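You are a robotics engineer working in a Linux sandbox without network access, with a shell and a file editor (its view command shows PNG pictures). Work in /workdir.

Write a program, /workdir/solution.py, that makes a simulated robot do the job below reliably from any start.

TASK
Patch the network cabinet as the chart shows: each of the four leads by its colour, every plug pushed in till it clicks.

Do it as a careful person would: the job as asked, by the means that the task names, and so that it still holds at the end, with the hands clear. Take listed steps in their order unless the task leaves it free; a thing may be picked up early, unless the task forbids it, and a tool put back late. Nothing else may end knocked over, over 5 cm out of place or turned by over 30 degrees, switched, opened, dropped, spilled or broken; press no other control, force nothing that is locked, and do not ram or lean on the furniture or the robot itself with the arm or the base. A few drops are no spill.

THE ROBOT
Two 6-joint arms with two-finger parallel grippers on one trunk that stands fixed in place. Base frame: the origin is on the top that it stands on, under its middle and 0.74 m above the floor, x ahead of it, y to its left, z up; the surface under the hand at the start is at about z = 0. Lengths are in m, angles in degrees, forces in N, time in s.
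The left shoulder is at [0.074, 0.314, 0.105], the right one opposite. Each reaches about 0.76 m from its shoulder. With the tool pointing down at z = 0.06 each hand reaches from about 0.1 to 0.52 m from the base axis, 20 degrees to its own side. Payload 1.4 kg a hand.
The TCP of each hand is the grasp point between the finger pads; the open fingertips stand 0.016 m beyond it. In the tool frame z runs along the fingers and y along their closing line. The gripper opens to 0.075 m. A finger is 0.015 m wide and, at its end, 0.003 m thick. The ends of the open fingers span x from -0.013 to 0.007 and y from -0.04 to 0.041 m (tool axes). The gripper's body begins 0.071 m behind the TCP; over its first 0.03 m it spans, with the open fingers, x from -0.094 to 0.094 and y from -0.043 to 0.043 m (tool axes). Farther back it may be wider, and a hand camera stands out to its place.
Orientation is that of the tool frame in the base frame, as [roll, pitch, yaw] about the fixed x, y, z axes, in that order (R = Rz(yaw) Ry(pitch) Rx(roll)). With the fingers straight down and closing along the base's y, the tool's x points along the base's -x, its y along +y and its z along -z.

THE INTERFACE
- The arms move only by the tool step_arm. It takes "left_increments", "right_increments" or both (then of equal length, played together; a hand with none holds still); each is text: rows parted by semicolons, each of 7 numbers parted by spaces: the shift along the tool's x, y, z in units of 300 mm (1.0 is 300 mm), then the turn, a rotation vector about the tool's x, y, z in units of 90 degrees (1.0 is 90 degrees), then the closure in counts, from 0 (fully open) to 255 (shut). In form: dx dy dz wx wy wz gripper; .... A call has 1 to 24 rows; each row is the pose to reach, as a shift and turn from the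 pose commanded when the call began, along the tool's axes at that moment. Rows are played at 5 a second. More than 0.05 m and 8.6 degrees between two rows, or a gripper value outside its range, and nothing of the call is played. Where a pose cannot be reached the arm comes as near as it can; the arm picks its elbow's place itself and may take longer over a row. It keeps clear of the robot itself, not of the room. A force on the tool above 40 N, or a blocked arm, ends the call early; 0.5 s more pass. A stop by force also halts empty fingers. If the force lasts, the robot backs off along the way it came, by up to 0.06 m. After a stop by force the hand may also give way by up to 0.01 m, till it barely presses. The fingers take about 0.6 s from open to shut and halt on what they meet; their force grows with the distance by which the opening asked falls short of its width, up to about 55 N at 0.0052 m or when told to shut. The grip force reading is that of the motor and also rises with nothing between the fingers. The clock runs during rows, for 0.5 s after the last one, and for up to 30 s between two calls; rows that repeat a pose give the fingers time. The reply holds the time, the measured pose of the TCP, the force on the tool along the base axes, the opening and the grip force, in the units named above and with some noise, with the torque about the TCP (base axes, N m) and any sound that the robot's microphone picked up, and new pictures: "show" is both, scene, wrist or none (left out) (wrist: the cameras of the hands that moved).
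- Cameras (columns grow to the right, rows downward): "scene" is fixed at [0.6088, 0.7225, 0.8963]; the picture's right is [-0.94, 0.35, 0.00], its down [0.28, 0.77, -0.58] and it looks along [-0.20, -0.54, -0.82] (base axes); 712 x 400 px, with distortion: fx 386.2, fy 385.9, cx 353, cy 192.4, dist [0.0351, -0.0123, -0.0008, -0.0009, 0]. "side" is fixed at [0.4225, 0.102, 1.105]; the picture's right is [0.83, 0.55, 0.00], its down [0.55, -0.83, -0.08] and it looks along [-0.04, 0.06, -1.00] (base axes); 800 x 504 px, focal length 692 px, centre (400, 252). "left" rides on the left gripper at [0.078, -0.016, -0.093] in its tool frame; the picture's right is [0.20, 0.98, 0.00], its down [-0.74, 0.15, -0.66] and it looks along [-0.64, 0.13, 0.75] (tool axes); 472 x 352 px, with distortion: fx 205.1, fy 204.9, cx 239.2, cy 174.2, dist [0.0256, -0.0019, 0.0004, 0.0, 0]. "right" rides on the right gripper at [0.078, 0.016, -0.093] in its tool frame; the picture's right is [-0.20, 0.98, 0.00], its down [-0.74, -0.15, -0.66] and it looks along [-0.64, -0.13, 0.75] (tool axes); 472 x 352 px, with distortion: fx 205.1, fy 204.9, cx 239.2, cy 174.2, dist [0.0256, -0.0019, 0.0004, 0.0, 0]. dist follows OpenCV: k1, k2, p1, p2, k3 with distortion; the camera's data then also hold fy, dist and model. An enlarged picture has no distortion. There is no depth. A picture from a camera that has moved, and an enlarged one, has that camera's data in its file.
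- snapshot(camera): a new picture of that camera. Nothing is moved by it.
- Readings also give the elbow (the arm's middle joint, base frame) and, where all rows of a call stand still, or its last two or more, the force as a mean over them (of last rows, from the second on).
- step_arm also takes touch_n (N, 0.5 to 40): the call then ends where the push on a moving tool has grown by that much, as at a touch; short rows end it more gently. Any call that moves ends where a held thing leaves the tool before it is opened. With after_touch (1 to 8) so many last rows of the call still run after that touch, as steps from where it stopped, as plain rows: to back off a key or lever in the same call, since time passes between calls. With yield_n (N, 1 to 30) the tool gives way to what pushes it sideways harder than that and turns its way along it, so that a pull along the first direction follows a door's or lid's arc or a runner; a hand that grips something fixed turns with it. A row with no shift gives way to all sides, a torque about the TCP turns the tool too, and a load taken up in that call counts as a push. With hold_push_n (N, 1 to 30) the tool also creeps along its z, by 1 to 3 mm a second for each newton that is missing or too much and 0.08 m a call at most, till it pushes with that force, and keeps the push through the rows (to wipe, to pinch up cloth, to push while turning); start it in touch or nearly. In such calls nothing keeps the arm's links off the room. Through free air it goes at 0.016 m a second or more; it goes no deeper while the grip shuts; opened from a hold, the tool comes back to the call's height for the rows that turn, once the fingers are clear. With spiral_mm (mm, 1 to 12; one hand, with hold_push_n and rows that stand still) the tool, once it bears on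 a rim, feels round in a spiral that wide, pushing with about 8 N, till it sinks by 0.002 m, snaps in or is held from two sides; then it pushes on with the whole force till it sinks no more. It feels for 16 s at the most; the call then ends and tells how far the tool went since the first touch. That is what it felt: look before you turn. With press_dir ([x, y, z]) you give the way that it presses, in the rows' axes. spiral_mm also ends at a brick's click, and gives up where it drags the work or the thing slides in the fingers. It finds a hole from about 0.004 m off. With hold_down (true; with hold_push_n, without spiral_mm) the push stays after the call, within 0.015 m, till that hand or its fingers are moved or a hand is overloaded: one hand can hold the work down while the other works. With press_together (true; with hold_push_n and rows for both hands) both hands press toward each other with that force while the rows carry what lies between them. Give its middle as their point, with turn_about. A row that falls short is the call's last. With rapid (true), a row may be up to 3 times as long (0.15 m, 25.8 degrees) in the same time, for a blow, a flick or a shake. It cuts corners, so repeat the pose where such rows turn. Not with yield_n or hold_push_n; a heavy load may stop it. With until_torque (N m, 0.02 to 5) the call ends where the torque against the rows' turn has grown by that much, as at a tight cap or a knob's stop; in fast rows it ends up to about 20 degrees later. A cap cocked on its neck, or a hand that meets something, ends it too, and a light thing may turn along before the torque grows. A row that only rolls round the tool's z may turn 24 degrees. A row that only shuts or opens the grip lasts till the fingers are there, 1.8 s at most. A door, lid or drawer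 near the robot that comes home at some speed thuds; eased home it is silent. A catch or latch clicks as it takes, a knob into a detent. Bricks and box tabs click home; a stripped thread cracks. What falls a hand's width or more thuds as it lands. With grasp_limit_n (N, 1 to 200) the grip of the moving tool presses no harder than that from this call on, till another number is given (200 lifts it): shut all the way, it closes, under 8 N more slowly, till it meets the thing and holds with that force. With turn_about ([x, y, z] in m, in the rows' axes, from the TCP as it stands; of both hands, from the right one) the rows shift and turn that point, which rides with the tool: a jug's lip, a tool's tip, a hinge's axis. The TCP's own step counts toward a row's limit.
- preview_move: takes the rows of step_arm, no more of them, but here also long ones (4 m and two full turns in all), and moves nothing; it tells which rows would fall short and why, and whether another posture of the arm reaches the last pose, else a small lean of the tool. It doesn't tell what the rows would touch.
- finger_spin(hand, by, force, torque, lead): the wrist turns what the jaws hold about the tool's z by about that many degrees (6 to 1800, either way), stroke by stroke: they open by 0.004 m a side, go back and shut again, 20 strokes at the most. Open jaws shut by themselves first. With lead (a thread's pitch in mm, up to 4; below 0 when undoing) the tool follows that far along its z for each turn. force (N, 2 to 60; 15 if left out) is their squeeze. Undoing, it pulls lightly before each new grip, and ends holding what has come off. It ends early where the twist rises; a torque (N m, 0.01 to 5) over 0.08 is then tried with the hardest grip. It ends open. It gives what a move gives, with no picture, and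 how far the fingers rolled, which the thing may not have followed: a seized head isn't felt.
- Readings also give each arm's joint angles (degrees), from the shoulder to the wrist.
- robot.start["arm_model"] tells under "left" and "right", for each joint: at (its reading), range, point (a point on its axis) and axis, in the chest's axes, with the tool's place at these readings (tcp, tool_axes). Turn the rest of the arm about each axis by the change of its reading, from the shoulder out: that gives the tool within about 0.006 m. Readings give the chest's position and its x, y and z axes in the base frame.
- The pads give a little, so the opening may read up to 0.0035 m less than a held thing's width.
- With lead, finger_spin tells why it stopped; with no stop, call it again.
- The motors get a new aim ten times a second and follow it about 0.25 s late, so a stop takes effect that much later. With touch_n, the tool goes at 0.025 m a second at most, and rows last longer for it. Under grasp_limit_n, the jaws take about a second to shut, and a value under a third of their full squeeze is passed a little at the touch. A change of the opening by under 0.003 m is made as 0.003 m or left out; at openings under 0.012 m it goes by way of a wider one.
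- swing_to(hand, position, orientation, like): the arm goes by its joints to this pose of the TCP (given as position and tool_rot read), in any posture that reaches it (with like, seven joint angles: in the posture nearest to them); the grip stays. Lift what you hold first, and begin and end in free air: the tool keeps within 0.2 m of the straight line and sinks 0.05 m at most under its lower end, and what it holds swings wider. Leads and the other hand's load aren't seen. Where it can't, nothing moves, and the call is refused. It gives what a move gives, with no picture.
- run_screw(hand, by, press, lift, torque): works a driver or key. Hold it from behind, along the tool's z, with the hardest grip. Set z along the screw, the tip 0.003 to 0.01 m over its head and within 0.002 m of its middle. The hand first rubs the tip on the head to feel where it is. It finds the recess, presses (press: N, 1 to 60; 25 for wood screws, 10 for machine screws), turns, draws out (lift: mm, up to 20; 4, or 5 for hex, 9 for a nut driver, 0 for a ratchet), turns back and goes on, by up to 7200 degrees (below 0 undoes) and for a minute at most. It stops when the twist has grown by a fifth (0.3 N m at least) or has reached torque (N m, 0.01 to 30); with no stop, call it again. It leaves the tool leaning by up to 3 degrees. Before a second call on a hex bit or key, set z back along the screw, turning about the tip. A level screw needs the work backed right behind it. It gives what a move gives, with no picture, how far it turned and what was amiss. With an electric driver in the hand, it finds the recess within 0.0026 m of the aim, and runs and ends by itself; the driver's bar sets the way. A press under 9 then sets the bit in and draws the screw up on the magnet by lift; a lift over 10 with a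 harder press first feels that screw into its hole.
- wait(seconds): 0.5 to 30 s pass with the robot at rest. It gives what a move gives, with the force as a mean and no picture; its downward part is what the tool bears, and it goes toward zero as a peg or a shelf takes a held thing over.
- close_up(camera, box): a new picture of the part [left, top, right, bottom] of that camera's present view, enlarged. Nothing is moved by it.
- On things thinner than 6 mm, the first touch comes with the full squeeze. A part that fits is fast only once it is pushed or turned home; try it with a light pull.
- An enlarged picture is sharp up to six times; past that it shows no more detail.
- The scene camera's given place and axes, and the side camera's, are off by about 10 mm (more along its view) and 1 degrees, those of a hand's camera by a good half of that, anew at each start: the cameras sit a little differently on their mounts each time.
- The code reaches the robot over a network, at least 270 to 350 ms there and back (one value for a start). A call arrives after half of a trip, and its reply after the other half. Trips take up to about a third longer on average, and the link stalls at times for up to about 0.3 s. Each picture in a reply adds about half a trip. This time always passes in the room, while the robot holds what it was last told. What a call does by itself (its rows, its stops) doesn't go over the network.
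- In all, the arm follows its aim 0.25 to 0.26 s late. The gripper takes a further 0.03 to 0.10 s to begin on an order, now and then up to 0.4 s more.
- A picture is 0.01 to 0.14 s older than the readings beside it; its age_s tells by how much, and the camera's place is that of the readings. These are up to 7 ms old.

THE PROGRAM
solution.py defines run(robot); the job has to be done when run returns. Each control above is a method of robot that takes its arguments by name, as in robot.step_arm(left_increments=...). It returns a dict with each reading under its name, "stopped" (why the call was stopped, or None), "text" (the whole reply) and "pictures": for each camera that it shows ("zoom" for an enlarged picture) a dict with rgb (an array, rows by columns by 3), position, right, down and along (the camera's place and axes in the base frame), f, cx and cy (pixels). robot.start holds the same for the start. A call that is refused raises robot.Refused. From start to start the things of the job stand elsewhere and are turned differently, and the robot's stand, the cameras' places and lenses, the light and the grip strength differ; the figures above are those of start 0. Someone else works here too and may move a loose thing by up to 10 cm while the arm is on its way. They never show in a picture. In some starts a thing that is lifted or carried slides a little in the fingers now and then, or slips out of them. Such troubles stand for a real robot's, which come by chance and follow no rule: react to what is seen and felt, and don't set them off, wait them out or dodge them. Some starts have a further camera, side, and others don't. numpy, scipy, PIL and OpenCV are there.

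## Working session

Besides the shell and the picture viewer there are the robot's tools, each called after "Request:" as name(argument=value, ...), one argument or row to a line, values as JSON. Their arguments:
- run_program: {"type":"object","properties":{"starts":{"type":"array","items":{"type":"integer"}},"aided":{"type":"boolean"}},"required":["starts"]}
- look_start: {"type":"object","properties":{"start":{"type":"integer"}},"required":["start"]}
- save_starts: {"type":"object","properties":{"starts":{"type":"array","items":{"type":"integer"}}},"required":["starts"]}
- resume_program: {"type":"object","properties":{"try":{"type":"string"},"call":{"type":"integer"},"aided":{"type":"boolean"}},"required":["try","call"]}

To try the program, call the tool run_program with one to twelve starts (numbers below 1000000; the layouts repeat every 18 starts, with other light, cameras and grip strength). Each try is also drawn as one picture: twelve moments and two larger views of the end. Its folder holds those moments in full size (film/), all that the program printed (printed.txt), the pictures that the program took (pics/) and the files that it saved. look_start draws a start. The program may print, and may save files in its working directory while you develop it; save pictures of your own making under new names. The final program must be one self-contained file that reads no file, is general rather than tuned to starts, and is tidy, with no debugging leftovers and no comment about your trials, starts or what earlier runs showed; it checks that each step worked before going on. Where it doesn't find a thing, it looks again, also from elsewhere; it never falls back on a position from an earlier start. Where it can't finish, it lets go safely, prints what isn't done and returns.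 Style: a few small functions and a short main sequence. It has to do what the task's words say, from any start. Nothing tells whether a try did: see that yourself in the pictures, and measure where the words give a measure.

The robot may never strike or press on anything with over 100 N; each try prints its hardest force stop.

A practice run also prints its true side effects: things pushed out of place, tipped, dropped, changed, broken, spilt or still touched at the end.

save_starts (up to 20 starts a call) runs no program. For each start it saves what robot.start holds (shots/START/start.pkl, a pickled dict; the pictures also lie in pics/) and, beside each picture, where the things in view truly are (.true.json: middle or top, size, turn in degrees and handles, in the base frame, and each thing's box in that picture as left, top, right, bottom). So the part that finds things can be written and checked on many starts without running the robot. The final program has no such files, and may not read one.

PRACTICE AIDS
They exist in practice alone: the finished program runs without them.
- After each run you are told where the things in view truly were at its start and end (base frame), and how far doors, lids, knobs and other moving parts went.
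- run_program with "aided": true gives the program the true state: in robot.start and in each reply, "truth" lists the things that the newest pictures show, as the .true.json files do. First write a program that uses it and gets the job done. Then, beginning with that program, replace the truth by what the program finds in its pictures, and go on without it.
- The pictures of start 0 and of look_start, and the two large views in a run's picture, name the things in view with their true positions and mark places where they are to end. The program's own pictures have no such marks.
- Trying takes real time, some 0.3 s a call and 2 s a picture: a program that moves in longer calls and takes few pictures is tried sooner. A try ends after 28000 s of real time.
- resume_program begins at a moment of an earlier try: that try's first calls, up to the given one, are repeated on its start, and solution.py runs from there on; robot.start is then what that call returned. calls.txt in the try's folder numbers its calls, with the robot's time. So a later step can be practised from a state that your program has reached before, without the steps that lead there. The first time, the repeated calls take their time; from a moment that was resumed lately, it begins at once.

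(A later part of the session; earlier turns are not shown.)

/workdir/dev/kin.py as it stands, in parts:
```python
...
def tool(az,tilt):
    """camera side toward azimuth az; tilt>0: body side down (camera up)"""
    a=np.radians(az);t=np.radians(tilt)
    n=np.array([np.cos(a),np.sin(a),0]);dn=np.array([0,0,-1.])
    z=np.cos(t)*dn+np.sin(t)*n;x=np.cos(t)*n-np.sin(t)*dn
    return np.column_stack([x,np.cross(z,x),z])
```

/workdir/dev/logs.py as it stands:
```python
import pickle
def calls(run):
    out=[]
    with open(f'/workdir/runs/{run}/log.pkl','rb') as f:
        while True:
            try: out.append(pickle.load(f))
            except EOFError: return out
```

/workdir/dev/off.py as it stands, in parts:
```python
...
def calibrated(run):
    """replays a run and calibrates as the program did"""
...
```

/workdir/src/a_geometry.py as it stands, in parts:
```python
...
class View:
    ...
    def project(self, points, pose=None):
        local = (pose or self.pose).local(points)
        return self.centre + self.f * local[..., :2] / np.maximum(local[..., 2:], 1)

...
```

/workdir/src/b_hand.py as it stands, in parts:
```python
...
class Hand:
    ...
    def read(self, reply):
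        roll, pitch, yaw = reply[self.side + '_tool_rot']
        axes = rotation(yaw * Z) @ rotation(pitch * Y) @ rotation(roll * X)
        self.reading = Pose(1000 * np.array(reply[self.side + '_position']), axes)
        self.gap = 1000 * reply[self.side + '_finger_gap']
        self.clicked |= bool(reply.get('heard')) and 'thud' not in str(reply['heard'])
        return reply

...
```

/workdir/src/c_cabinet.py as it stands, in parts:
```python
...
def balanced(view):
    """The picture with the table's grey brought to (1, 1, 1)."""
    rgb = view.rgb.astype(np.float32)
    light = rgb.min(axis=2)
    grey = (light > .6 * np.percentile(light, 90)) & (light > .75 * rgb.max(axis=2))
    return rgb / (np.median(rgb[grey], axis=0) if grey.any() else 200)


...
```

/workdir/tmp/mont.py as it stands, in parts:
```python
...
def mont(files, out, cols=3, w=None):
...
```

```bash
cd /workdir; cat src/c_cabinet.py src/d_calibrate.py src/g_survey.py
```

```text
# ------------------------------------------------------------------ seeing the cabinet

FACE = 42  # height of the boxes' tops
SWITCH, PANEL, SUPPLY = (-120, 120, -78, -14), (-137, 53, 18, 82), (66, 138, 18, 82)
SOCKETS = {'UPLINK': (-90, -40), '1': (-35, -40), '2': (20, -40), 'POWER': (85, -40), 'LINE IN': (-112, 45),
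           'LIVING': (-66, 45), 'BEDROOM': (-20, 45), 'WALL PAD': (26, 45), 'DC OUT': (100, 45)}
ROUND = ('POWER', 'DC OUT')


def socket_place(name):
    return np.array([*SOCKETS[name], FACE], float)


def balanced(view):
    """The picture with the table's grey brought to (1, 1, 1)."""
    rgb = view.rgb.astype(np.float32)
    light = rgb.min(axis=2)
    grey = (light > .6 * np.percentile(light, 90)) & (light > .75 * rgb.max(axis=2))
    return rgb / (np.median(rgb[grey], axis=0) if grey.any() else 200)


def blueness(rgb):
    red, green, blue = np.moveaxis(rgb, -1, 0)
    return np.clip(np.minimum(blue - red, 2 * (blue - green)) / (blue + red + .1) / .25 - .2, 0, 1)


def inside(points, box, margin=0):
    x, y = points[..., 0], points[..., 1]
    return (x > box[0] - margin) & (x < box[1] + margin) & (y > box[2] - margin) & (y < box[3] + margin)


def guess_cabinet(view):
    """Where the pattern of the three boxes fits the picture best, as (score, the cabinet's frame)."""
    step, rgb = 5, balanced(view)
    points = grid(Pose((*SHOULDER[view.hand.side][:2] + (250, 0), FACE)), 400, 450, step)
    blue = view.sample(blueness(rgb), points)
    dark = view.sample(np.clip(1.6 - 2 * rgb.max(axis=2), 0, 1) * (1 - blueness(rgb)), points)
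    white = view.sample(np.clip(4 * rgb.min(axis=2) - 2.6, 0, 1), points)
    best = (0, None)
    for yaw in range(-180, 0, 4):
        spots = upright(0, 0, yaw).local(grid(Pose(), 180, 180, step))
        switch, panel, supply = (inside(spots, box).astype(np.float32) for box in (SWITCH, PANEL, SUPPLY))
        around = inside(spots, (-150, 150, -125, 100)) & ~inside(spots, (-125, 125, -100, -10))
        score = (cv2.filter2D(blue, -1, (switch - 1.5 * around).astype(np.float32)) + .3 * cv2.filter2D(white, -1, panel)
                 + .3 * cv2.filter2D(dark, -1, supply)) / switch.sum()
        row, column = np.unravel_index(score.argmax(), score.shape)
        if score.max() > best[0]:
            best = (score.max(), upright(*points[row, column, :2], yaw))
    return best


def socket_contrast(view, points, step, is_round):
    """For each of a grid's points: how much darker a socket there is than its rim, in the mean and on its worst side."""
    grey = view.sample(np.log(view.rgb.mean(axis=2, dtype=np.float32) + 20), points)
    x, y, _ = np.moveaxis(grid(Pose(), 9, 7, step), -1, 0)
    across = abs(x) - abs(y) - (0 if is_round else 2)
    out = np.hypot(x, y) - 3.1 if is_round else np.maximum(abs(x) - 6.5, abs(y) - 4.5)
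    edge = out * np.exp(-.5 * (out / max(.6, step)) ** 2)
    sides = []
    for part in ((across > 0) & (x > 0), (across > 0) & (x < 0), (across <= 0) & (y > 0), (across <= 0) & (y < 0)):
        rim, hole = np.maximum(edge * part, 0), np.maximum(-edge * part, 0)
        sides.append(cv2.filter2D(grey, -1, (rim / rim.sum() - hole / hole.sum()).astype(np.float32)))
    seen = cv2.erode(view.shows(points).astype(np.uint8), np.ones(x.shape, np.uint8))
    return np.mean(sides, axis=0) * seen, np.min(sides, axis=0) * seen


def peak(score):
    """Row and column of a map's highest point, between the samples."""
    row, column = np.unravel_index(score[1:-1, 1:-1].argmax(), np.subtract(score.shape, 2))
    lines = score[row:row + 3, column + 1], score[row + 1, column:column + 3]
    return np.array([row, column]) + 1 + [np.clip((a - c) / min(2 * (a - 2 * b + c), -1e-9), -1, 1) for a, b, c in lines]


def find_socket(view, cabinet, name, radius, shift=(0, 0, 0)):
    """The pixel of a socket's middle, looked for within `radius` of where it should be, or None."""
    step = .25
    frame = Pose(cabinet(socket_place(name) + shift), cabinet.R)
    points = grid(frame, radius + 9, radius + 9, step)
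    mean, worst = socket_contrast(view, points, step, name in ROUND)
    near = np.linalg.norm(points - frame.p, axis=-1) < radius
    spot = peak(np.where(near, mean + worst, 0))
    row, column = np.round(spot).astype(int)
    if worst[row, column] < max(.04, .35 * mean[row, column]) or not near[row - 1:row + 2, column - 1:column + 2].all():
        return None
    spot = peak(mean[row - 3:row + 4, column - 3:column + 4]) + (row - 3, column - 3)
    return view.project(points[0, 0] + step * frame.R[:, :2] @ spot[::-1])


def find_sockets(view, cabinet, search):
    """Pixels of the sockets by name; the whole pattern may lie up to `search` from where it should."""
    points = grid(cabinet @ Pose(FACE * Z), 150 + search, 80 + search, 1)
    maps = [np.clip(socket_contrast(view, points, 1, kind)[1], 0, .25) for kind in (False, True)]
    maps = [cv2.GaussianBlur(cv2.dilate(each, np.ones((5, 5), np.uint8)), (0, 0), 1.5) for each in maps]
    places, best = np.array([socket_place(name) - FACE * Z for name in SOCKETS]), (-1, None)
    for yaw in np.linspace(-.25, .25, 9) * search:
        for scale in 1 + np.linspace(-.003, .003, 7) * search:
            for squeeze in 1 + np.linspace(-.003, .003, 3) * search:
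                moved = np.round(places * (scale, scale * squeeze, 0) @ rotation(yaw * Z).T).astype(int)
                total = sum(maps[name in ROUND][80 + v:81 + v + 2 * search, 150 + u:151 + u + 2 * search]
                            for name, (u, v, _) in zip(SOCKETS, moved))
                if total.max() > best[0]:
                    row, column = np.unravel_index(total.argmax(), total.shape)
                    best = (total.max(), moved + (column - search, row - search, 0) - places)
    found = {name: find_socket(view, cabinet, name, 5, shift) for name, shift in zip(SOCKETS, best[1])}
    return {name: pixel for name, pixel in found.items() if pixel is not None}


def socket_errors(view, cabinet, sockets, pose):
    places = cabinet([socket_place(name) for name in sockets])
    return (view.project(places, pose) - list(sockets.values())).ravel()


def agreeing(view, cabinet, sockets):
    """Those of the found sockets that fit one pose of the camera, and the cabinet's frame as they show it."""
    while len(sockets) >= 5:
        def misfit(x):
            return np.r_[socket_errors(view, cabinet, sockets, view.pose @ Pose(x[:3], rotation(x[3:]))), x / np.repeat([60, 10], 3)]
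        fit = least_squares(misfit, np.zeros(6))
        errors = np.linalg.norm(fit.fun[:-6].reshape(-1, 2), axis=1)
        if errors.max() < .5 + view.f / 1000:
            return sockets, view.pose @ (view.pose @ Pose(fit.x[:3], rotation(fit.x[3:]))).inverse() @ cabinet
        sockets = {name: pixel for (name, pixel), error in zip(sockets.items(), errors) if error < errors.max()}
    return {}, None


def match_sockets(view, cabinet, search):
    """The pixels of five or more sockets by name, or nothing."""
    for radius in (search, 4):
        sockets, cabinet = agreeing(view, cabinet, find_sockets(view, cabinet, radius)) if cabinet else ({}, None)
    return sockets
# ------------------------------------------------------------------ calibration

def fingertip(views, point):
    """The pixel of the finger's end near a point of the tool, from views with the same opening."""
    size, fine = 30, 4
    near = views[0].project(point, views[0].hand.mount)
    bright = np.max([view.rgb.max(axis=2) for view in views], axis=0)
    patch = cv2.getRectSubPix(bright, (2 * size + 1,) * 2, tuple(near), patchType=cv2.CV_32F)
    patch = cv2.resize(patch, None, fx=fine, fy=fine, interpolation=cv2.INTER_CUBIC)
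    dark, light = np.percentile(patch, [3, 70])
    parts = cv2.connectedComponents((patch < .55 * dark + .45 * light).astype(np.uint8))[1]
    rows, columns = np.nonzero(parts == np.bincount(parts[-1], parts[-1] > 0).argmax())
    end = rows < rows.min() + 4 * fine
    return near + (np.array([columns[end].mean(), rows[end].mean()]) + .5) / fine - .5 - size


def fingertips(views):
    """Points of the tool and their pixels: the ends of the open fingers and of the shut ones."""
    opened, shut = [view for view in views if view.gap > 72], [view for view in views if view.gap < 3]
    seen = [(opened, (3, -38.8, 14.5)), (opened, (3, 38.8, 14.5)), (shut, (3, 0, 14.5))]
    return [(point, fingertip(group, point)) for group, point in seen if group]


def calibrate(hand, cabinet, sightings, tips=()):
    """Fits the joints' offsets, the camera's seat and the cabinet's place to the sockets and fingertips seen.

    Gives the cabinet's frame and the largest error, in pixels, that is left at a fingertip.
    """
    def parts(x):
        return x[:6], hand.given_mount @ Pose(x[6:9], rotation(x[9:12])), cabinet @ upright(*x[12:15]), x[15:].reshape(-1, 6)

    def misfit(x):
        offsets, mount, frame, plays = parts(x)
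        errors = [hand.views[0].project(point, mount) - pixel for point, pixel in tips]
        errors += [socket_errors(view, frame, sockets, forward(hand.side, view.q + offsets + play)[0] @ mount)
                   for (view, sockets), play in zip(sightings, plays)]
        return np.r_[np.concatenate(errors) / .2, x[:12] / np.repeat([1.5, 1.5, 8, .6], 3), x[12:15] / 100, x[15:] / .2]

    rough = least_squares(misfit, np.zeros(15 + 6 * len(sightings)), loss='soft_l1')
    fit = least_squares(misfit, rough.x, loss='cauchy', f_scale=2)
    hand.offsets, hand.mount, cabinet, plays = parts(fit.x)
    for (view, _), play in zip(sightings, plays):
        view.play = play
        view.place()
    return cabinet, .2 * abs(fit.fun[:2 * len(tips)]).max(initial=0)


def correct(view, cabinet, sockets):
    """Corrects a view's pose for the play in the joints, by the sockets that it shows."""
    def misfit(play):
        pose = forward(view.hand.side, view.q + view.hand.offsets + play)[0] @ view.hand.mount
        return np.r_[socket_errors(view, cabinet, sockets, pose) / (.1 + view.f / 2000), play / .3]

    view.play = least_squares(misfit, np.zeros(6), loss='soft_l1').x
    view.place()


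# ------------------------------------------------------------------ the chart

COLOURS = ('yellow', 'green', 'red', 'black')
BOARD = Pose(R=rotation(62 * X))  # the chart's face; the chart's frame is at the middle of its lower edge


def on_chart(points):
    """Where the chart draws these points of the cabinet, in the chart's frame."""
    return BOARD(np.asarray(points, float) * (1.3, 1.3, 0) + (0, 129, 0))


def colour_map(view, colour):
    """How much each pixel is of a lead's colour, from 0 to 1."""
    red, green, blue = np.moveaxis(balanced(view), -1, 0)
    top = np.maximum(np.maximum(red, green), blue)
    if colour == 'black':
        return np.clip((.52 - top) / .25, 0, 1)
    lead = {'yellow': np.minimum(red, green) - blue - 2 * np.maximum(abs(red - green) - .2 * top, 0),
            'green': 1.4 * (green - np.maximum(red, blue)), 'red': red - 1.3 * np.maximum(green, blue) + .15 * top}[colour]
    return np.clip((lead / (top + .15) - .15) / .22, 0, 1)


def find_chart(views, cabinet):
    """The chart's frame, from the blue and the dark field of its drawing, and how well they fit."""
    spots = grid(Pose(), 150, 96, 12).reshape(-1, 3)
    weights = np.array([inside(spots, SWITCH) - .7 * ~inside(spots, SWITCH, 4), .6 * inside(spots, SUPPLY) - .3 * (
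        inside(spots, SUPPLY, 16) & ~inside(spots, SUPPLY, 4))])
    maps = []
    for view in views:
        free = ~view.gripper() & ~view.covered([cabinet(block(-150, 150, -95, 95, 0, FACE))])
        blue = blueness(balanced(view))
        maps.append([cv2.GaussianBlur(each * free, (0, 0), 1.5) for each in (blue, colour_map(view, 'black') * (1 - blue))])

    def best_of(places):
        points = np.array([(cabinet @ upright(*place))(on_chart(spots)) for place in places])
        scores = sum(view.sample(each, points) @ weight for view, pair in zip(views, maps) for each, weight in zip(pair, weights))
        return places[scores.argmax()], scores.max() / inside(spots, SWITCH).sum()

    place, score = best_of(np.mgrid[-300:301:20, 90:370:15, -45:46:7.5].reshape(3, -1).T)
    place, score = best_of(place + np.mgrid[-18:19:3, -15:16:3, -7.5:8:1.5].reshape(3, -1).T)
    return cabinet @ upright(*place), score


def read_chart(views, chart):
    """The sockets that the chart joins for each colour, as (back row, front row), or None where it is not plain."""
    dot = (np.linalg.norm(grid(Pose(), 6, 6, 1), axis=-1) <= 6).astype(np.float32)
    plan = {}
    for colour in COLOURS:
        shades = [(view, colour_map(view, colour) * ~view.gripper()) for view in views]
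        for row in (1, -1):
            names = [name for name in SOCKETS if SOCKETS[name][1] * row > 0 and (name in ROUND) == (colour == 'black')]
            spots = {name: chart(on_chart(grid(Pose(socket_place(name)), 24, 28, 1))) for name in names}
            scores = sorted((max(cv2.filter2D(view.sample(shade, spots[name]), -1, dot / dot.sum())[6:-6, 6:-6].max()
                                 for view, shade in shades), name) for name in names)
            if len(names) > 1 and scores[-1][0] < max(.4, 1.25 * scores[-2][0]):
                return None
            plan[colour] = (*plan.get(colour, ()), scores[-1][1])
    return plan if len(set(sum(plan.values(), ()))) == 8 else None


# ------------------------------------------------------------------ the first look

def go_by_joints(hand, q):
    if hand.follow(by_joints(hand.side, joints_for(hand.side, hand.target), np.asarray(q, float)))['stopped']:
        raise Trouble('the arm was stopped on its way')


def lookout(hand, point, lowest=0):
    """Joint angles, with the arm drawn in, at which the camera has a point in the free half of its picture."""
    def miss(q):
        tool = forward(hand.side, q)[0]
        local = (tool @ hand.mount).local(point)
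        return abs(local[1] / local[2] + .36) + max(lowest - tool.p[2], 0)

    swivel = np.clip(heading(point - SHOULDER[hand.side]), -140, 140)
    return min((np.array([swivel, -25, elbow, 86, 90, 0]) for elbow in range(64, 116, 2)), key=miss)


def draw_in(hand):
    """Shuts the fingers and lifts the hand from its start to near the shoulder."""
    hand.grip(0)
    swivel = hand.q[0] + np.sign(SHOULDER[hand.side][1]) * 6
    go_by_joints(hand, (swivel, -20, 105, 85, 90, 0))
    go_by_joints(hand, (swivel, -25, 88, 86, 90, 0))


def sight_cabinet(hand, point):
    """Looks toward a point and then at what seems to be the cabinet; gives its frame, the view and its sockets."""
    go_by_joints(hand, lookout(hand, point))
    score, cabinet = guess_cabinet(hand.look())
    if score > .5:
        go_by_joints(hand, lookout(hand, cabinet.p))
        view = hand.look(cabinet.p + FACE * Z, 1.5)
        cabinet = guess_cabinet(view)[1]
        sockets = match_sockets(view, cabinet, 30)
        if len(sockets) >= 7:
            return cabinet, view, sockets
    return None


def choose_hand(hands):
    """The hand whose arm faces the cabinet, and its sighting of the cabinet. The other arm turns aside."""
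    for inward, far in ((15, 300), (-20, 230), (40, 230), (-20, 380), (45, 380)):
        for hand in hands:
            sighting = sight_cabinet(hand, upright(*SHOULDER[hand.side][:2], -inward * np.sign(SHOULDER[hand.side][1]))(far * X))
            if sighting:
                main, other = sorted(hands, key=lambda each: abs(sighting[0].local(SHOULDER[each.side])[0]))
                sighting = sighting if main is hand else sight_cabinet(main, sighting[0].p)
            if sighting:
                go_by_joints(other, (60 * np.sign(SHOULDER[other.side][1]), -25, 88, 86, 90, 0))
                return main, sighting
    raise Trouble('the cabinet is not to be seen')


def study_chart(cell):
    """Finds the chart and reads it."""
    hand, views, middle = cell.hand, [], cell.cabinet((-50, 280, 110))
    for aside in (0, -90, 90):
        go_by_joints(hand, lookout(hand, middle + cell.cabinet.R @ (aside, 0, 30)))
        views.append(hand.look(middle, 1.4))
        cell.chart, score = find_chart(views, cell.cabinet)
        plan = score > .4 * len(views) and read_chart(views, cell.chart)
        if plan:
            return plan
    raise Trouble('the chart cannot be read')


def measure_arm(cell, sightings):
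    """Looks at the sockets and the fingertips from many sides and calibrates the arm by them."""
    hand = cell.hand
    for shift in ((0, 0, 0), (25, -20, 10), (-25, -35, 5)):
        for closure, place, turn, lean in ((0, (0, -70, 150), 0, 10), (0, (-110, -60, 130), -45, 15), (0, (110, -60, 130), 45, 15),
                                           (0, (0, -10, 130), 0, 35), (255, (-70, 10, 110), 30, 5), (255, (70, 10, 110), -30, 5),
                                           (255, (0, -30, 120), 0, 20)):
            pose = cell.raised(Pose(cell.cabinet(np.add(place, shift)), tool_axes(cell.front + turn, lean)), 0)
            if pose and cell.allows(pose, 15):
                hand.closure = closure
                cell.travel(pose, place[2])
                view = hand.look()
                sightings.append((view, match_sockets(view, cell.cabinet, 20)))
        sightings = [each for each in sightings if each[1]]
        cell.cabinet, error = calibrate(hand, cell.cabinet, sightings, fingertips(hand.views))
        if len(sightings) >= 5 and error < 1.2:
            return
    raise Trouble('the arm could not be calibrated')


def survey(robot):
    """Gives the cell and the sockets for each lead."""
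    hands = [Hand(robot, side) for side in SHOULDER]
    for hand in hands:
        draw_in(hand)
    hand, (cabinet, view, sockets) = choose_hand(hands)
    cell = Cell(hand, calibrate(hand, cabinet, [(view, sockets)])[0])
    plan = study_chart(cell)
    measure_arm(cell, [(view, sockets)])
    return cell, plan
```

```bash
cd /workdir; cat dev/off.py tmp/lg.py tmp/t9.py tmp/mont.py dev/truth.py; cat runs/019_start2/printed.txt; ls runs/019_start2 runs/019_start2/pics | head -120 | tr '\n' ' '
```

```text
"""offline helpers"""
import sys,glob,pickle,importlib,types,numpy as np,cv2
sys.path[:0]=['/workdir/dev','/workdir/tmp']
from logs import calls
from mont import mont
exec(''.join(open(f).read() for f in sorted(glob.glob('/workdir/src/[a-y]_*.py'))))
np.set_printoptions(suppress=True,precision=1,linewidth=220)
def replay(run):
    """hands and the list of (call index, side, view)"""
    L=calls(run);r=types.SimpleNamespace(start=L[0][2]);H={s:Hand(r,s) for s in('left','right')};V=[]
    for i,(n,k,o) in enumerate(L):
        if 'left_position' in o:
            for h in H.values(): h.read(o)
        for name,p in o.get('pictures',{}).items():
            side=k.get('camera') if name=='zoom' else name
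            if side in H: v=View(H[side],p);v.index=i;v.truth=o.get('truth');V.append(v)
    return L,H,V
def true_pose(L,name):
    t=[t for t in L[0][2]['truth'] if t['name']==name][0]
    return upright(t['centre'][0]*1e3,t['centre'][1]*1e3,t['yaw'])
def runs(n): return sorted([r.split('/')[-1] for r in glob.glob(f'/workdir/runs/{n}_*')],key=lambda r:int(r.split('start')[1]))
def calibrated(run):
    """replays a run and calibrates as the program did"""
    L,H,V=replay(run);T=true_pose(L,'network cabinet')
    side=min(SHOULDER,key=lambda s:abs(T.local(SHOULDER[s])[0]));h=H[side];V=[v for v in V if v.hand is h]
    import os
    f=f'/workdir/runs/{run}/cal.pkl'
    if os.path.exists(f): h.offsets,mp,mR,cp,cR=pickle.load(open(f,'rb'));h.mount=Pose(mp,mR);cab=Pose(cp,cR)
    else:
        stop=min([v.index for v in V if 5<v.gap<70]+[1e9]);vs=[v for v in V if v.index<stop]
        for z in [v for v in vs if v.f>250]:
            c=guess_cabinet(z)[1];s=match_sockets(z,c,30)
            if len(s)>=7: break
        cab=calibrate(h,c,[(z,s)])[0];S=[(z,s)]
        for v in vs: v.place()
        S+=[(v,match_sockets(v,cab,20)) for v in vs if v.f<250 and v.index>z.index];S=[s for s in S if s[1]]
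        cab,e=calibrate(h,cab,S,fingertips([v for v in vs if v.f<250]))
        pickle.dump((h.offsets,h.mount.p,h.mount.R,cab.p,cab.R),open(f,'wb'))
    for v in V: v.play=np.zeros(6);v.place()
    return L,h,V,cab,T
def draw(v,parts,plug,k=2):
    im=cv2.resize(v.rgb,None,fx=k,fy=k,interpolation=cv2.INTER_CUBIC)[...,::-1].copy()
    for p in parts: cv2.polylines(im,[cv2.convexHull(((v.project(plug(p))+.5)*k*8).astype(np.int32))],True,(255,0,255),1,cv2.LINE_AA,3)
    return im
def droop_(held): return heading(held.R[[2,0],0])
exec(open('/workdir/dev/off.py').read())
run,a,b=sys.argv[1],int(sys.argv[2]),int(sys.argv[3]);L,h,V,cab,T=calibrated(run);side=h.side;h.read(L[0][2]);aim=h.reading
for i,(n,k,o) in list(enumerate(L))[:b]:
    if side+'_position' in o: h.read(o)
    if side+'_increments' in k:
        r=np.array(k[side+'_increments'].split(';')[-1].split(),float);aim=aim@Pose(r[:3]*300,rotation(r[3:6]*90));h.aim=aim;tg=h.target
        if o['stopped']: aim=h.reading
        if i>=a: print(i,{a:b for a,b in k.items() if 'incr' not in a and a!='press_dir'},'cmd',cab.local(tg(PINCH)),'is',cab.local(h.pose(PINCH)),'lean %.0f'%np.degrees(np.arcsin((cab.R.T@h.pose.R[:,2])[1])),'F',np.array(o[side+'_contact_force'])@T.R,'%.1f'%h.gap,o.get('heard') or '',(o.get('stopped') or '')[38:70])
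exec(open('/workdir/dev/off.py').read())
import time
ims=[]
for run,col,idx,true in (('017_start2','green',1,90),('017_start2','green',2,20),('017_start2','green',3,20),('017_start2','red',8,74),('015_start5','green',2,46),('015_start5','green',3,46),('015_start2','green',2,45),('015_start2','green',3,45)):
    L,h,V,cab,T=calibrated(run);v=[v for v in V if v.f>500][idx];parts=plug_parts(col);t=time.time()
    d=fit_held(v,col,parts)
    if d is None: print(true,None);continue
    print(true,'%.1f'%droop_(d),d.p,'%.1fs'%(time.time()-t));im=draw(v,parts,v.tool@d);e,px=nose_end(v,v.tool@d,parts)
    if px is not None: cv2.circle(im,tuple((2*px+1).astype(int)),4,(0,0,255),-1)
    ims.append(im[:,300:660])
mont(ims,'tmp/m.png',8,235)
import sys, cv2, numpy as np
def mont(files, out, cols=3, w=None):
    ims=[cv2.imread(f) if isinstance(f,str) else f for f in files]
    if w: ims=[cv2.resize(i,(w,int(i.shape[0]*w/i.shape[1])),interpolation=cv2.INTER_AREA if i.shape[1]>w else cv2.INTER_CUBIC) for i in ims]
    H=max(i.shape[0] for i in ims);W=max(i.shape[1] for i in ims)
    rows=(len(ims)+cols-1)//cols
    S=np.zeros((rows*H,cols*W,3),np.uint8)
    for k,i in enumerate(ims):
        i=i.copy()
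        if isinstance(files[k],str): cv2.putText(i,files[k].split('/')[-1][:-4],(3,14),0,0.5,(255,0,255),1)
        S[k//cols*H:k//cols*H+i.shape[0],k%cols*W:k%cols*W+i.shape[1]]=i
    cv2.imwrite(out,S)
if __name__=='__main__':
    mont(sys.argv[4:],sys.argv[1],int(sys.argv[2]),int(sys.argv[3]) or None)
import json,glob,numpy as np
def things(s):
    T={}
    for f in glob.glob(f'/workdir/shots/{s}/pics/*.true.json'):
        for t in json.load(open(f))['things']: T[(t['name'],tuple(t['centre']))]=t
    return list(T.values())
MAIN={s:'left' if s in(0,2,3,8,13) else 'right' for s in range(18)}
green BEDROOM cost 0.0
   fit 1.2/772 [-327.7  -82.1    4.5] az -11 pitch -1 roll 0 [np.float64(1.2), np.float64(7.9), np.float64(76.9), np.float64(77.2)]
  lifted held [ 6.8  0.4 11.9] 89  | true [-320.  -89.   24.] [11. 13.] lean -0 tilt 90 
  turned held [-3.1  1.1 25.3] 35  | true [-39.   0.  78.] [-1. 22.] lean 15 tilt 19 
  turned held [-7.3  0.9 25.8] 25  | true [-41.  -3.  77.] [-6. 24.] lean 14 tilt 9 
  hover held [-7.2  0.8 25.6] 25  tip [-1.4 -0.1 11.5] | true [-22.  43.  81.] [-5. 25.] lean 25 tilt 1 
  touch held [-7.2  0.8 25.6] 25  tip [-0.2  1.1 -4.5] | true [-20.  44.  66.] [-6. 24.] lean 25 tilt 2 
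  pushed held [-7.2  0.8 25.6] 25  tip [ -2.2   3.  -16.4] | true [-21.  46.  55.] [-7. 24.] lean 27 tilt 1 CLICK
   fit 4.3/931 [-210.2  -15.3    5.2] az -45 pitch -12 roll -10 [np.float64(66.9), np.float64(65.7), np.float64(4.3), np.float64(4.4)]
green 1 cost 0.0
   fit 2.9/676 [-201.   -19.9    6. ] az -37 pitch -8 roll 3 [np.float64(12.1), np.float64(2.9), np.float64(90.9), np.float64(81.5)]
  lifted held [ 4.4  0.6 10.5] 81 R | true [-204.  -19.   25.] [ 7. 10.] lean -0 tilt 84 
  turned held [ 2.7  1.1 13.8] 72 R | true [-39.  -6.  84.] [ 6. 11.] lean 14 tilt 62 
  turned held [-3.3  1.1 21.4] 37 R | true [-39.   1.  75.] [-1. 19.] lean 15 tilt 21 
TROUBLE the plug is not in the hand
red WALL PAD cost 0.0
   fit 1.3/782 [ 197.2 -118.2    3.4] az 0 pitch -1 roll 2 [np.float64(1.3), np.float64(5.7), np.float64(76.6), np.float64(78.5)]
  lifted held [ 5.1  0.2 11.4] 89  | true [ 198. -116.   24.] [ 3. 10.] lean -0 tilt 90 
  turned held [-0.8  0.1 18.5] 49  | true [58. -1. 77.] [-1. 20.] lean 14 tilt 36 
  turned held [-7.2  0.2 21.5] 20  | true [59.  2. 73.] [-8. 23.] lean 14 tilt 7 
  hover held [-8.8  0.5 22.5] 37  tip [-0.2  0.1  8.3] | true [25. 44. 76.] [-6. 25.] lean 36 tilt 16 
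  touch held [-8.8  0.5 22.5] 37  tip [ 0.6  0.2 -1.5] | true [26. 44. 67.] [-7. 24.] lean 37 tilt 17 
  pushed held [-8.8  0.5 22.5] 37  tip [ 1.1 -2.1 -6.7] | true [26. 40. 62.] [-7. 24.] lean 41 tilt 16 
yellow LINE IN cost 9.6
   fit 1.3/772 [-216.5   78.9    6.6] az -10 pitch -1 roll 1 [np.float64(1.3), np.float64(10.6), np.float64(83.7), np.float64(76.3)]
TROUBLE a move is out of reach
    return self.trace(straight(self.target, goal, step), **options)
           ~~~~~~~~~~^^^^^^^^^^^^^^^^^^^^^^^^^^^^^^^^^^^^^^^^^^^^^^
  File "solution.py", line 251, in trace
    raise Trouble('a move is out of reach')
<run_path>.Trouble: a move is out of reach

runs/019_start2: calls.txt film film.png log.pkl pics printed.txt solution.py  runs/019_start2/pics: 000_left.json 000_left.png 000_right.json 000_right.png 000_scene.json 000_scene.png 000_side.json 000_side.png 010_left.json 010_left.png 012_zoom.json 012_zoom.png 016_zoom.json 016_zoom.png 019_left.json 019_left.png 021_left.json 021_left.png 024_left.json 024_left.png 026_left.json 026_left.png 029_left.json 029_left.png 031_left.json 031_left.png 034_left.json 034_left.png 035_side.json 035_side.png 039_zoom.json 039_zoom.png 048_zoom.json 048_zoom.png 049_zoom.json 049_zoom.png 059_zoom.json 059_zoom.png 060_zoom.json 060_zoom.png 067_zoom.json 067_zoom.png 068_zoom.json 068_zoom.png 072_zoom.json 072_zoom.png 074_left.json 074_left.png 075_zoom.json 075_zoom.png 076_zoom.json 076_zoom.png 080_zoom.json 080_zoom.png 081_zoom.json 081_zoom.png 084_zoom.json 084_zoom.png 085_zoom.json 085_zoom.png 089_zoom.json 089_zoom.png 091_zoom.json 091_zoom.png 092_side.json 092_side.png 095_zoom.json 095_zoom.png 098_zoom.json 098_zoom.png 107_zoom.json 107_zoom.png 108_zoom.json 108_zoom.png 117_zoom.json 117_zoom.png 118_zoom.json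 118_zoom.png 123_zoom.json 123_zoom.png 124_zoom.json 124_zoom.png 127_zoom.json 127_zoom.png 131_side.json 131_side.png 135_zoom.json 135_zoom.png 143_zoom.json 143_zoom.png 144_zoom.json 144_zoom.png 151_zoom.json 151_zoom.png 152_zoom.json 152_zoom.png 158_zoom.json 158_zoom.png 159_zoom.json 159_zoom.png 162_zoom.json 162_zoom.png 164_left.json 164_left.png 165_zoom.json 165_zoom.png 166_zoom.json 166_zoom.png 171_zoom.json 171_zoom.png 
```

```bash
cd /workdir; P=runs/019_start2/pics; python3 tmp/mont.py tmp/m.png 4 400 $P/059_zoom.png $P/067_zoom.png $P/072_zoom.png $P/075_zoom.png $P/107_zoom.png $P/117_zoom.png $P/118_zoom.png $P/123_zoom.png $P/124_zoom.png $P/127_zoom.png $P/158_zoom.png $P/162_zoom.png; python3 tmp/lg.py 019_start2 118 130
```

```text
119 {} cmd [59.9 26.8 75.5] is [61.  25.5 75.4] lean 42 F [ 0.  -0.4  1.9] 14.3  
120 {} cmd [58.9 28.  75.6] is [61.1 25.6 74.8] lean 42 F [-0.2 -2.9 -0.2] 14.3  
121 {} cmd [57.8 29.2 76.3] is [60.  27.1 74.7] lean 42 F [-1.   1.4  1.1] 14.3  
122 {} cmd [57.8 -2.  67.1] is [58.7  2.4 67.1] lean 15 F [ 0.8 -3.7 -0.6] 14.3  
123 {} cmd [57.8 -0.3 89.3] is [57.8 -1.8 85.9] lean 14 F [ 0.1  0.4 -1.8] 14.3  
126 {} cmd [59.8 17.8 81.2] is [61.2 17.3 81.8] lean 12 F [-0.4  0.3  2. ] 14.3  
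127 {} cmd [58.3 18.2 80.6] is [60.7 17.6 80.2] lean 12 F [-0.8 -4.  -1.2] 14.3  
128 {} cmd [57.5 -7.4 70.7] is [59.9 -7.6 68.7] lean 14 F [-0.3 -3.2 -1.8] 14.3  
129 {} cmd [57.5 -6.3 85.6] is [59.4 -6.9 83.3] lean 14 F [-0.  -0.1 -2. ] 14.3  
```

View /workdir/tmp/m.png

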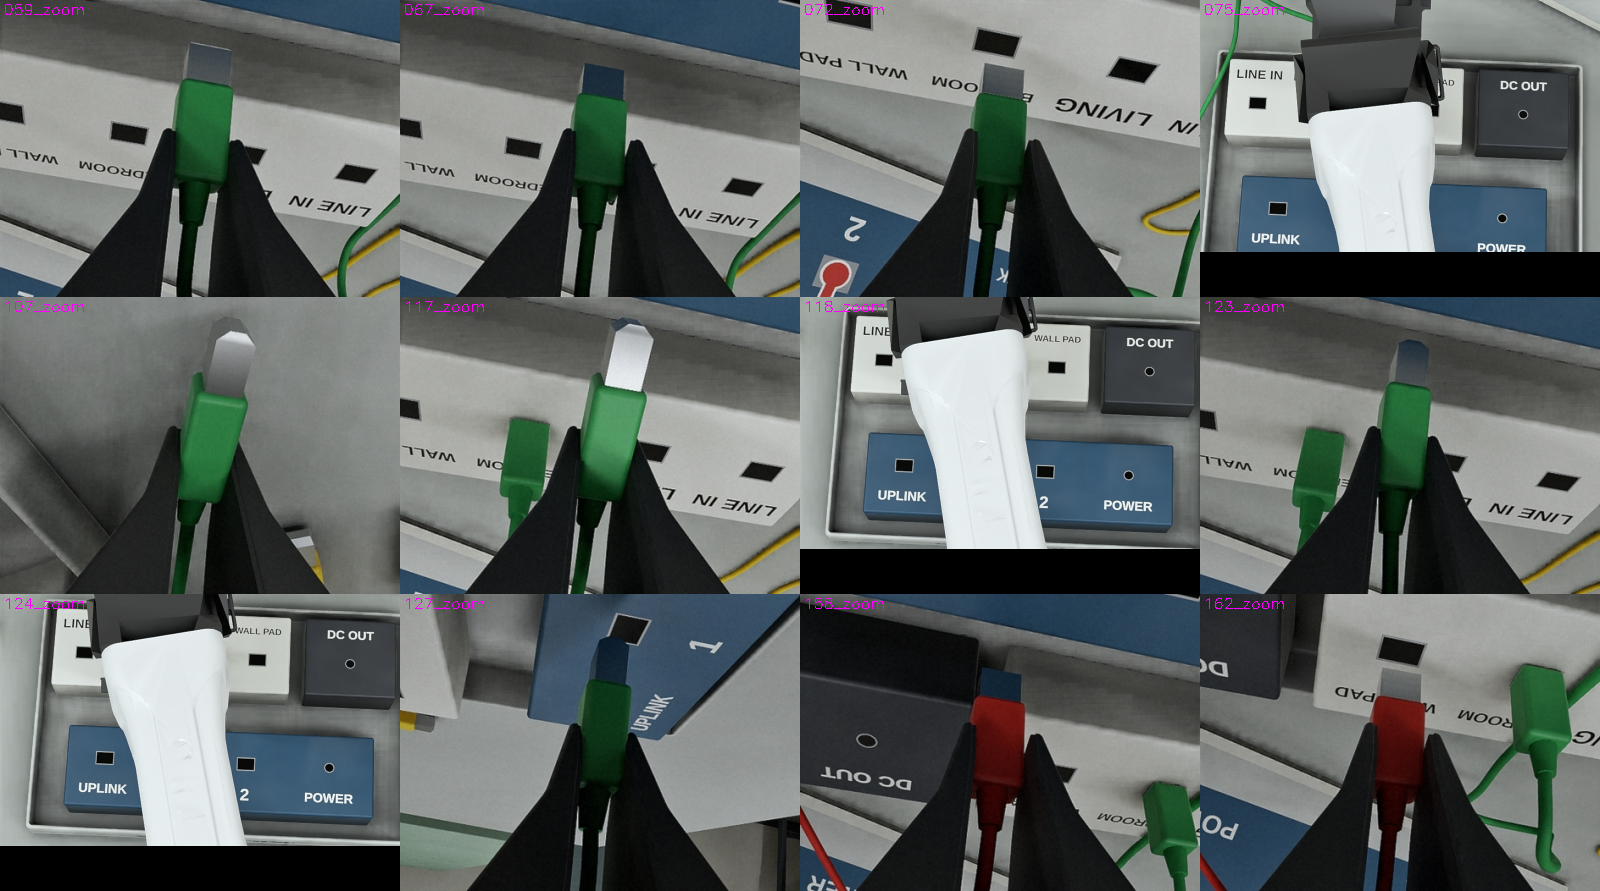

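```bash
cd /workdir; cat > tmp/t10.py <<'E'
exec(open('/workdir/dev/off.py').read())
L,h,V,cab,T=calibrated('019_start2')
print([(v.index,int(v.f),round(v.gap,1)) for v in V if v.gap<20 and v.gap>5])
ims=[]
for v in [v for v in V if 500<v.f<600 and 5<v.gap<20]:
    col='green' if v.index<120 else 'red'
    x,y=v.project(v.tool((0,0,22))).astype(int)
    b=balanced(v);print(v.index,v.rgb[y,x],b[y,x].round(2)*100, [ (t['tilt'],t['yaw']) for t in v.truth if t['name']==col+' plug'])
    ims.append(cv2.resize((255*(v.rgb[20:270,170:330,::-1]/255.)**.6).astype(np.uint8),None,fx=2,fy=2,interpolation=cv2.INTER_CUBIC))
mont(ims,'tmp/m.png',6,260)
# has the cabinet ever moved?
for r in sorted(glob.glob('runs/*/log.pkl')):
    try: LL=calls(r.split('/')[1])
    except Exception as e: continue
    c=np.array([t['centre']+[t['yaw']/1e3] for n,k,o in LL for t in (o.get('truth') or []) if t['name']=='network cabinet'])
    if len(c) and np.ptp(c,axis=0).max()>.001: print(r,np.ptp(c,axis=0)*1e3)
E
python3 tmp/t10.py
```

```text
[(38, 573, 14.3), (47, 573, 14.3), (53, 573, 14.3), (57, 573, 13.4), (59, 205, 13.4), (61, 822, 13.4), (65, 820, 13.4), (68, 818, 13.4), (87, 573, 11.8), (95, 573, 11.8), (100, 573, 11.8), (104, 573, 11.1), (117, 573, 14.3), (124, 573, 14.3), (130, 573, 14.3), (134, 573, 13.4), (136, 205, 13.4), (138, 821, 13.4), (143, 820, 13.4), (146, 819, 13.4)]
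38 [ 40 120  60] [31. 90. 46.] [(90, -130.0), (90, -130.0)]
47 [ 35 101  53] [21. 60. 33.] [(19, -119.0), (89, -44.0)]
53 [28 83 43] [17. 51. 27.] [(9, -118.0), (90, 19.0)]
57 [16 62 29] [10. 38. 18.] [(1, -118.0), (90, 27.0)]
87 [ 46 125  65] [ 39. 102.  54.] [(1, -118.0), (84, -66.0)]
95 [ 81 154  99] [48. 90. 60.] [(1, -118.0), (62, -30.0)]
100 [ 35 101  52] [23. 66. 35.] [(1, -118.0), (21, -29.0)]
104 [13 56 25] [ 9. 37. 17.] [(1, -118.0), (1, 61.0)]
117 [169  42  35] [131.  32.  27.] [(1, -118.0), (90, -112.0)]
124 [150  48  43] [105.  33.  30.] [(36, -118.0), (90, -111.0)]
130 [99 18 16] [70. 12. 11.] [(6, -118.0), (79, -76.0)]
134 [83 16 11] [58. 11.  8.] [(1, -118.0), (78, -81.0)]Traceback (most recent call last):
  File "/workdir/tmp/t10.py", line 15, in <module>
    c=np.array([t['centre']+[t['yaw']/1e3] for n,k,o in LL for t in (o.get('truth') or []) if t['name']=='network cabinet'])
                                               ^^^^^
ValueError: too many values to unpack (expected 3)
```

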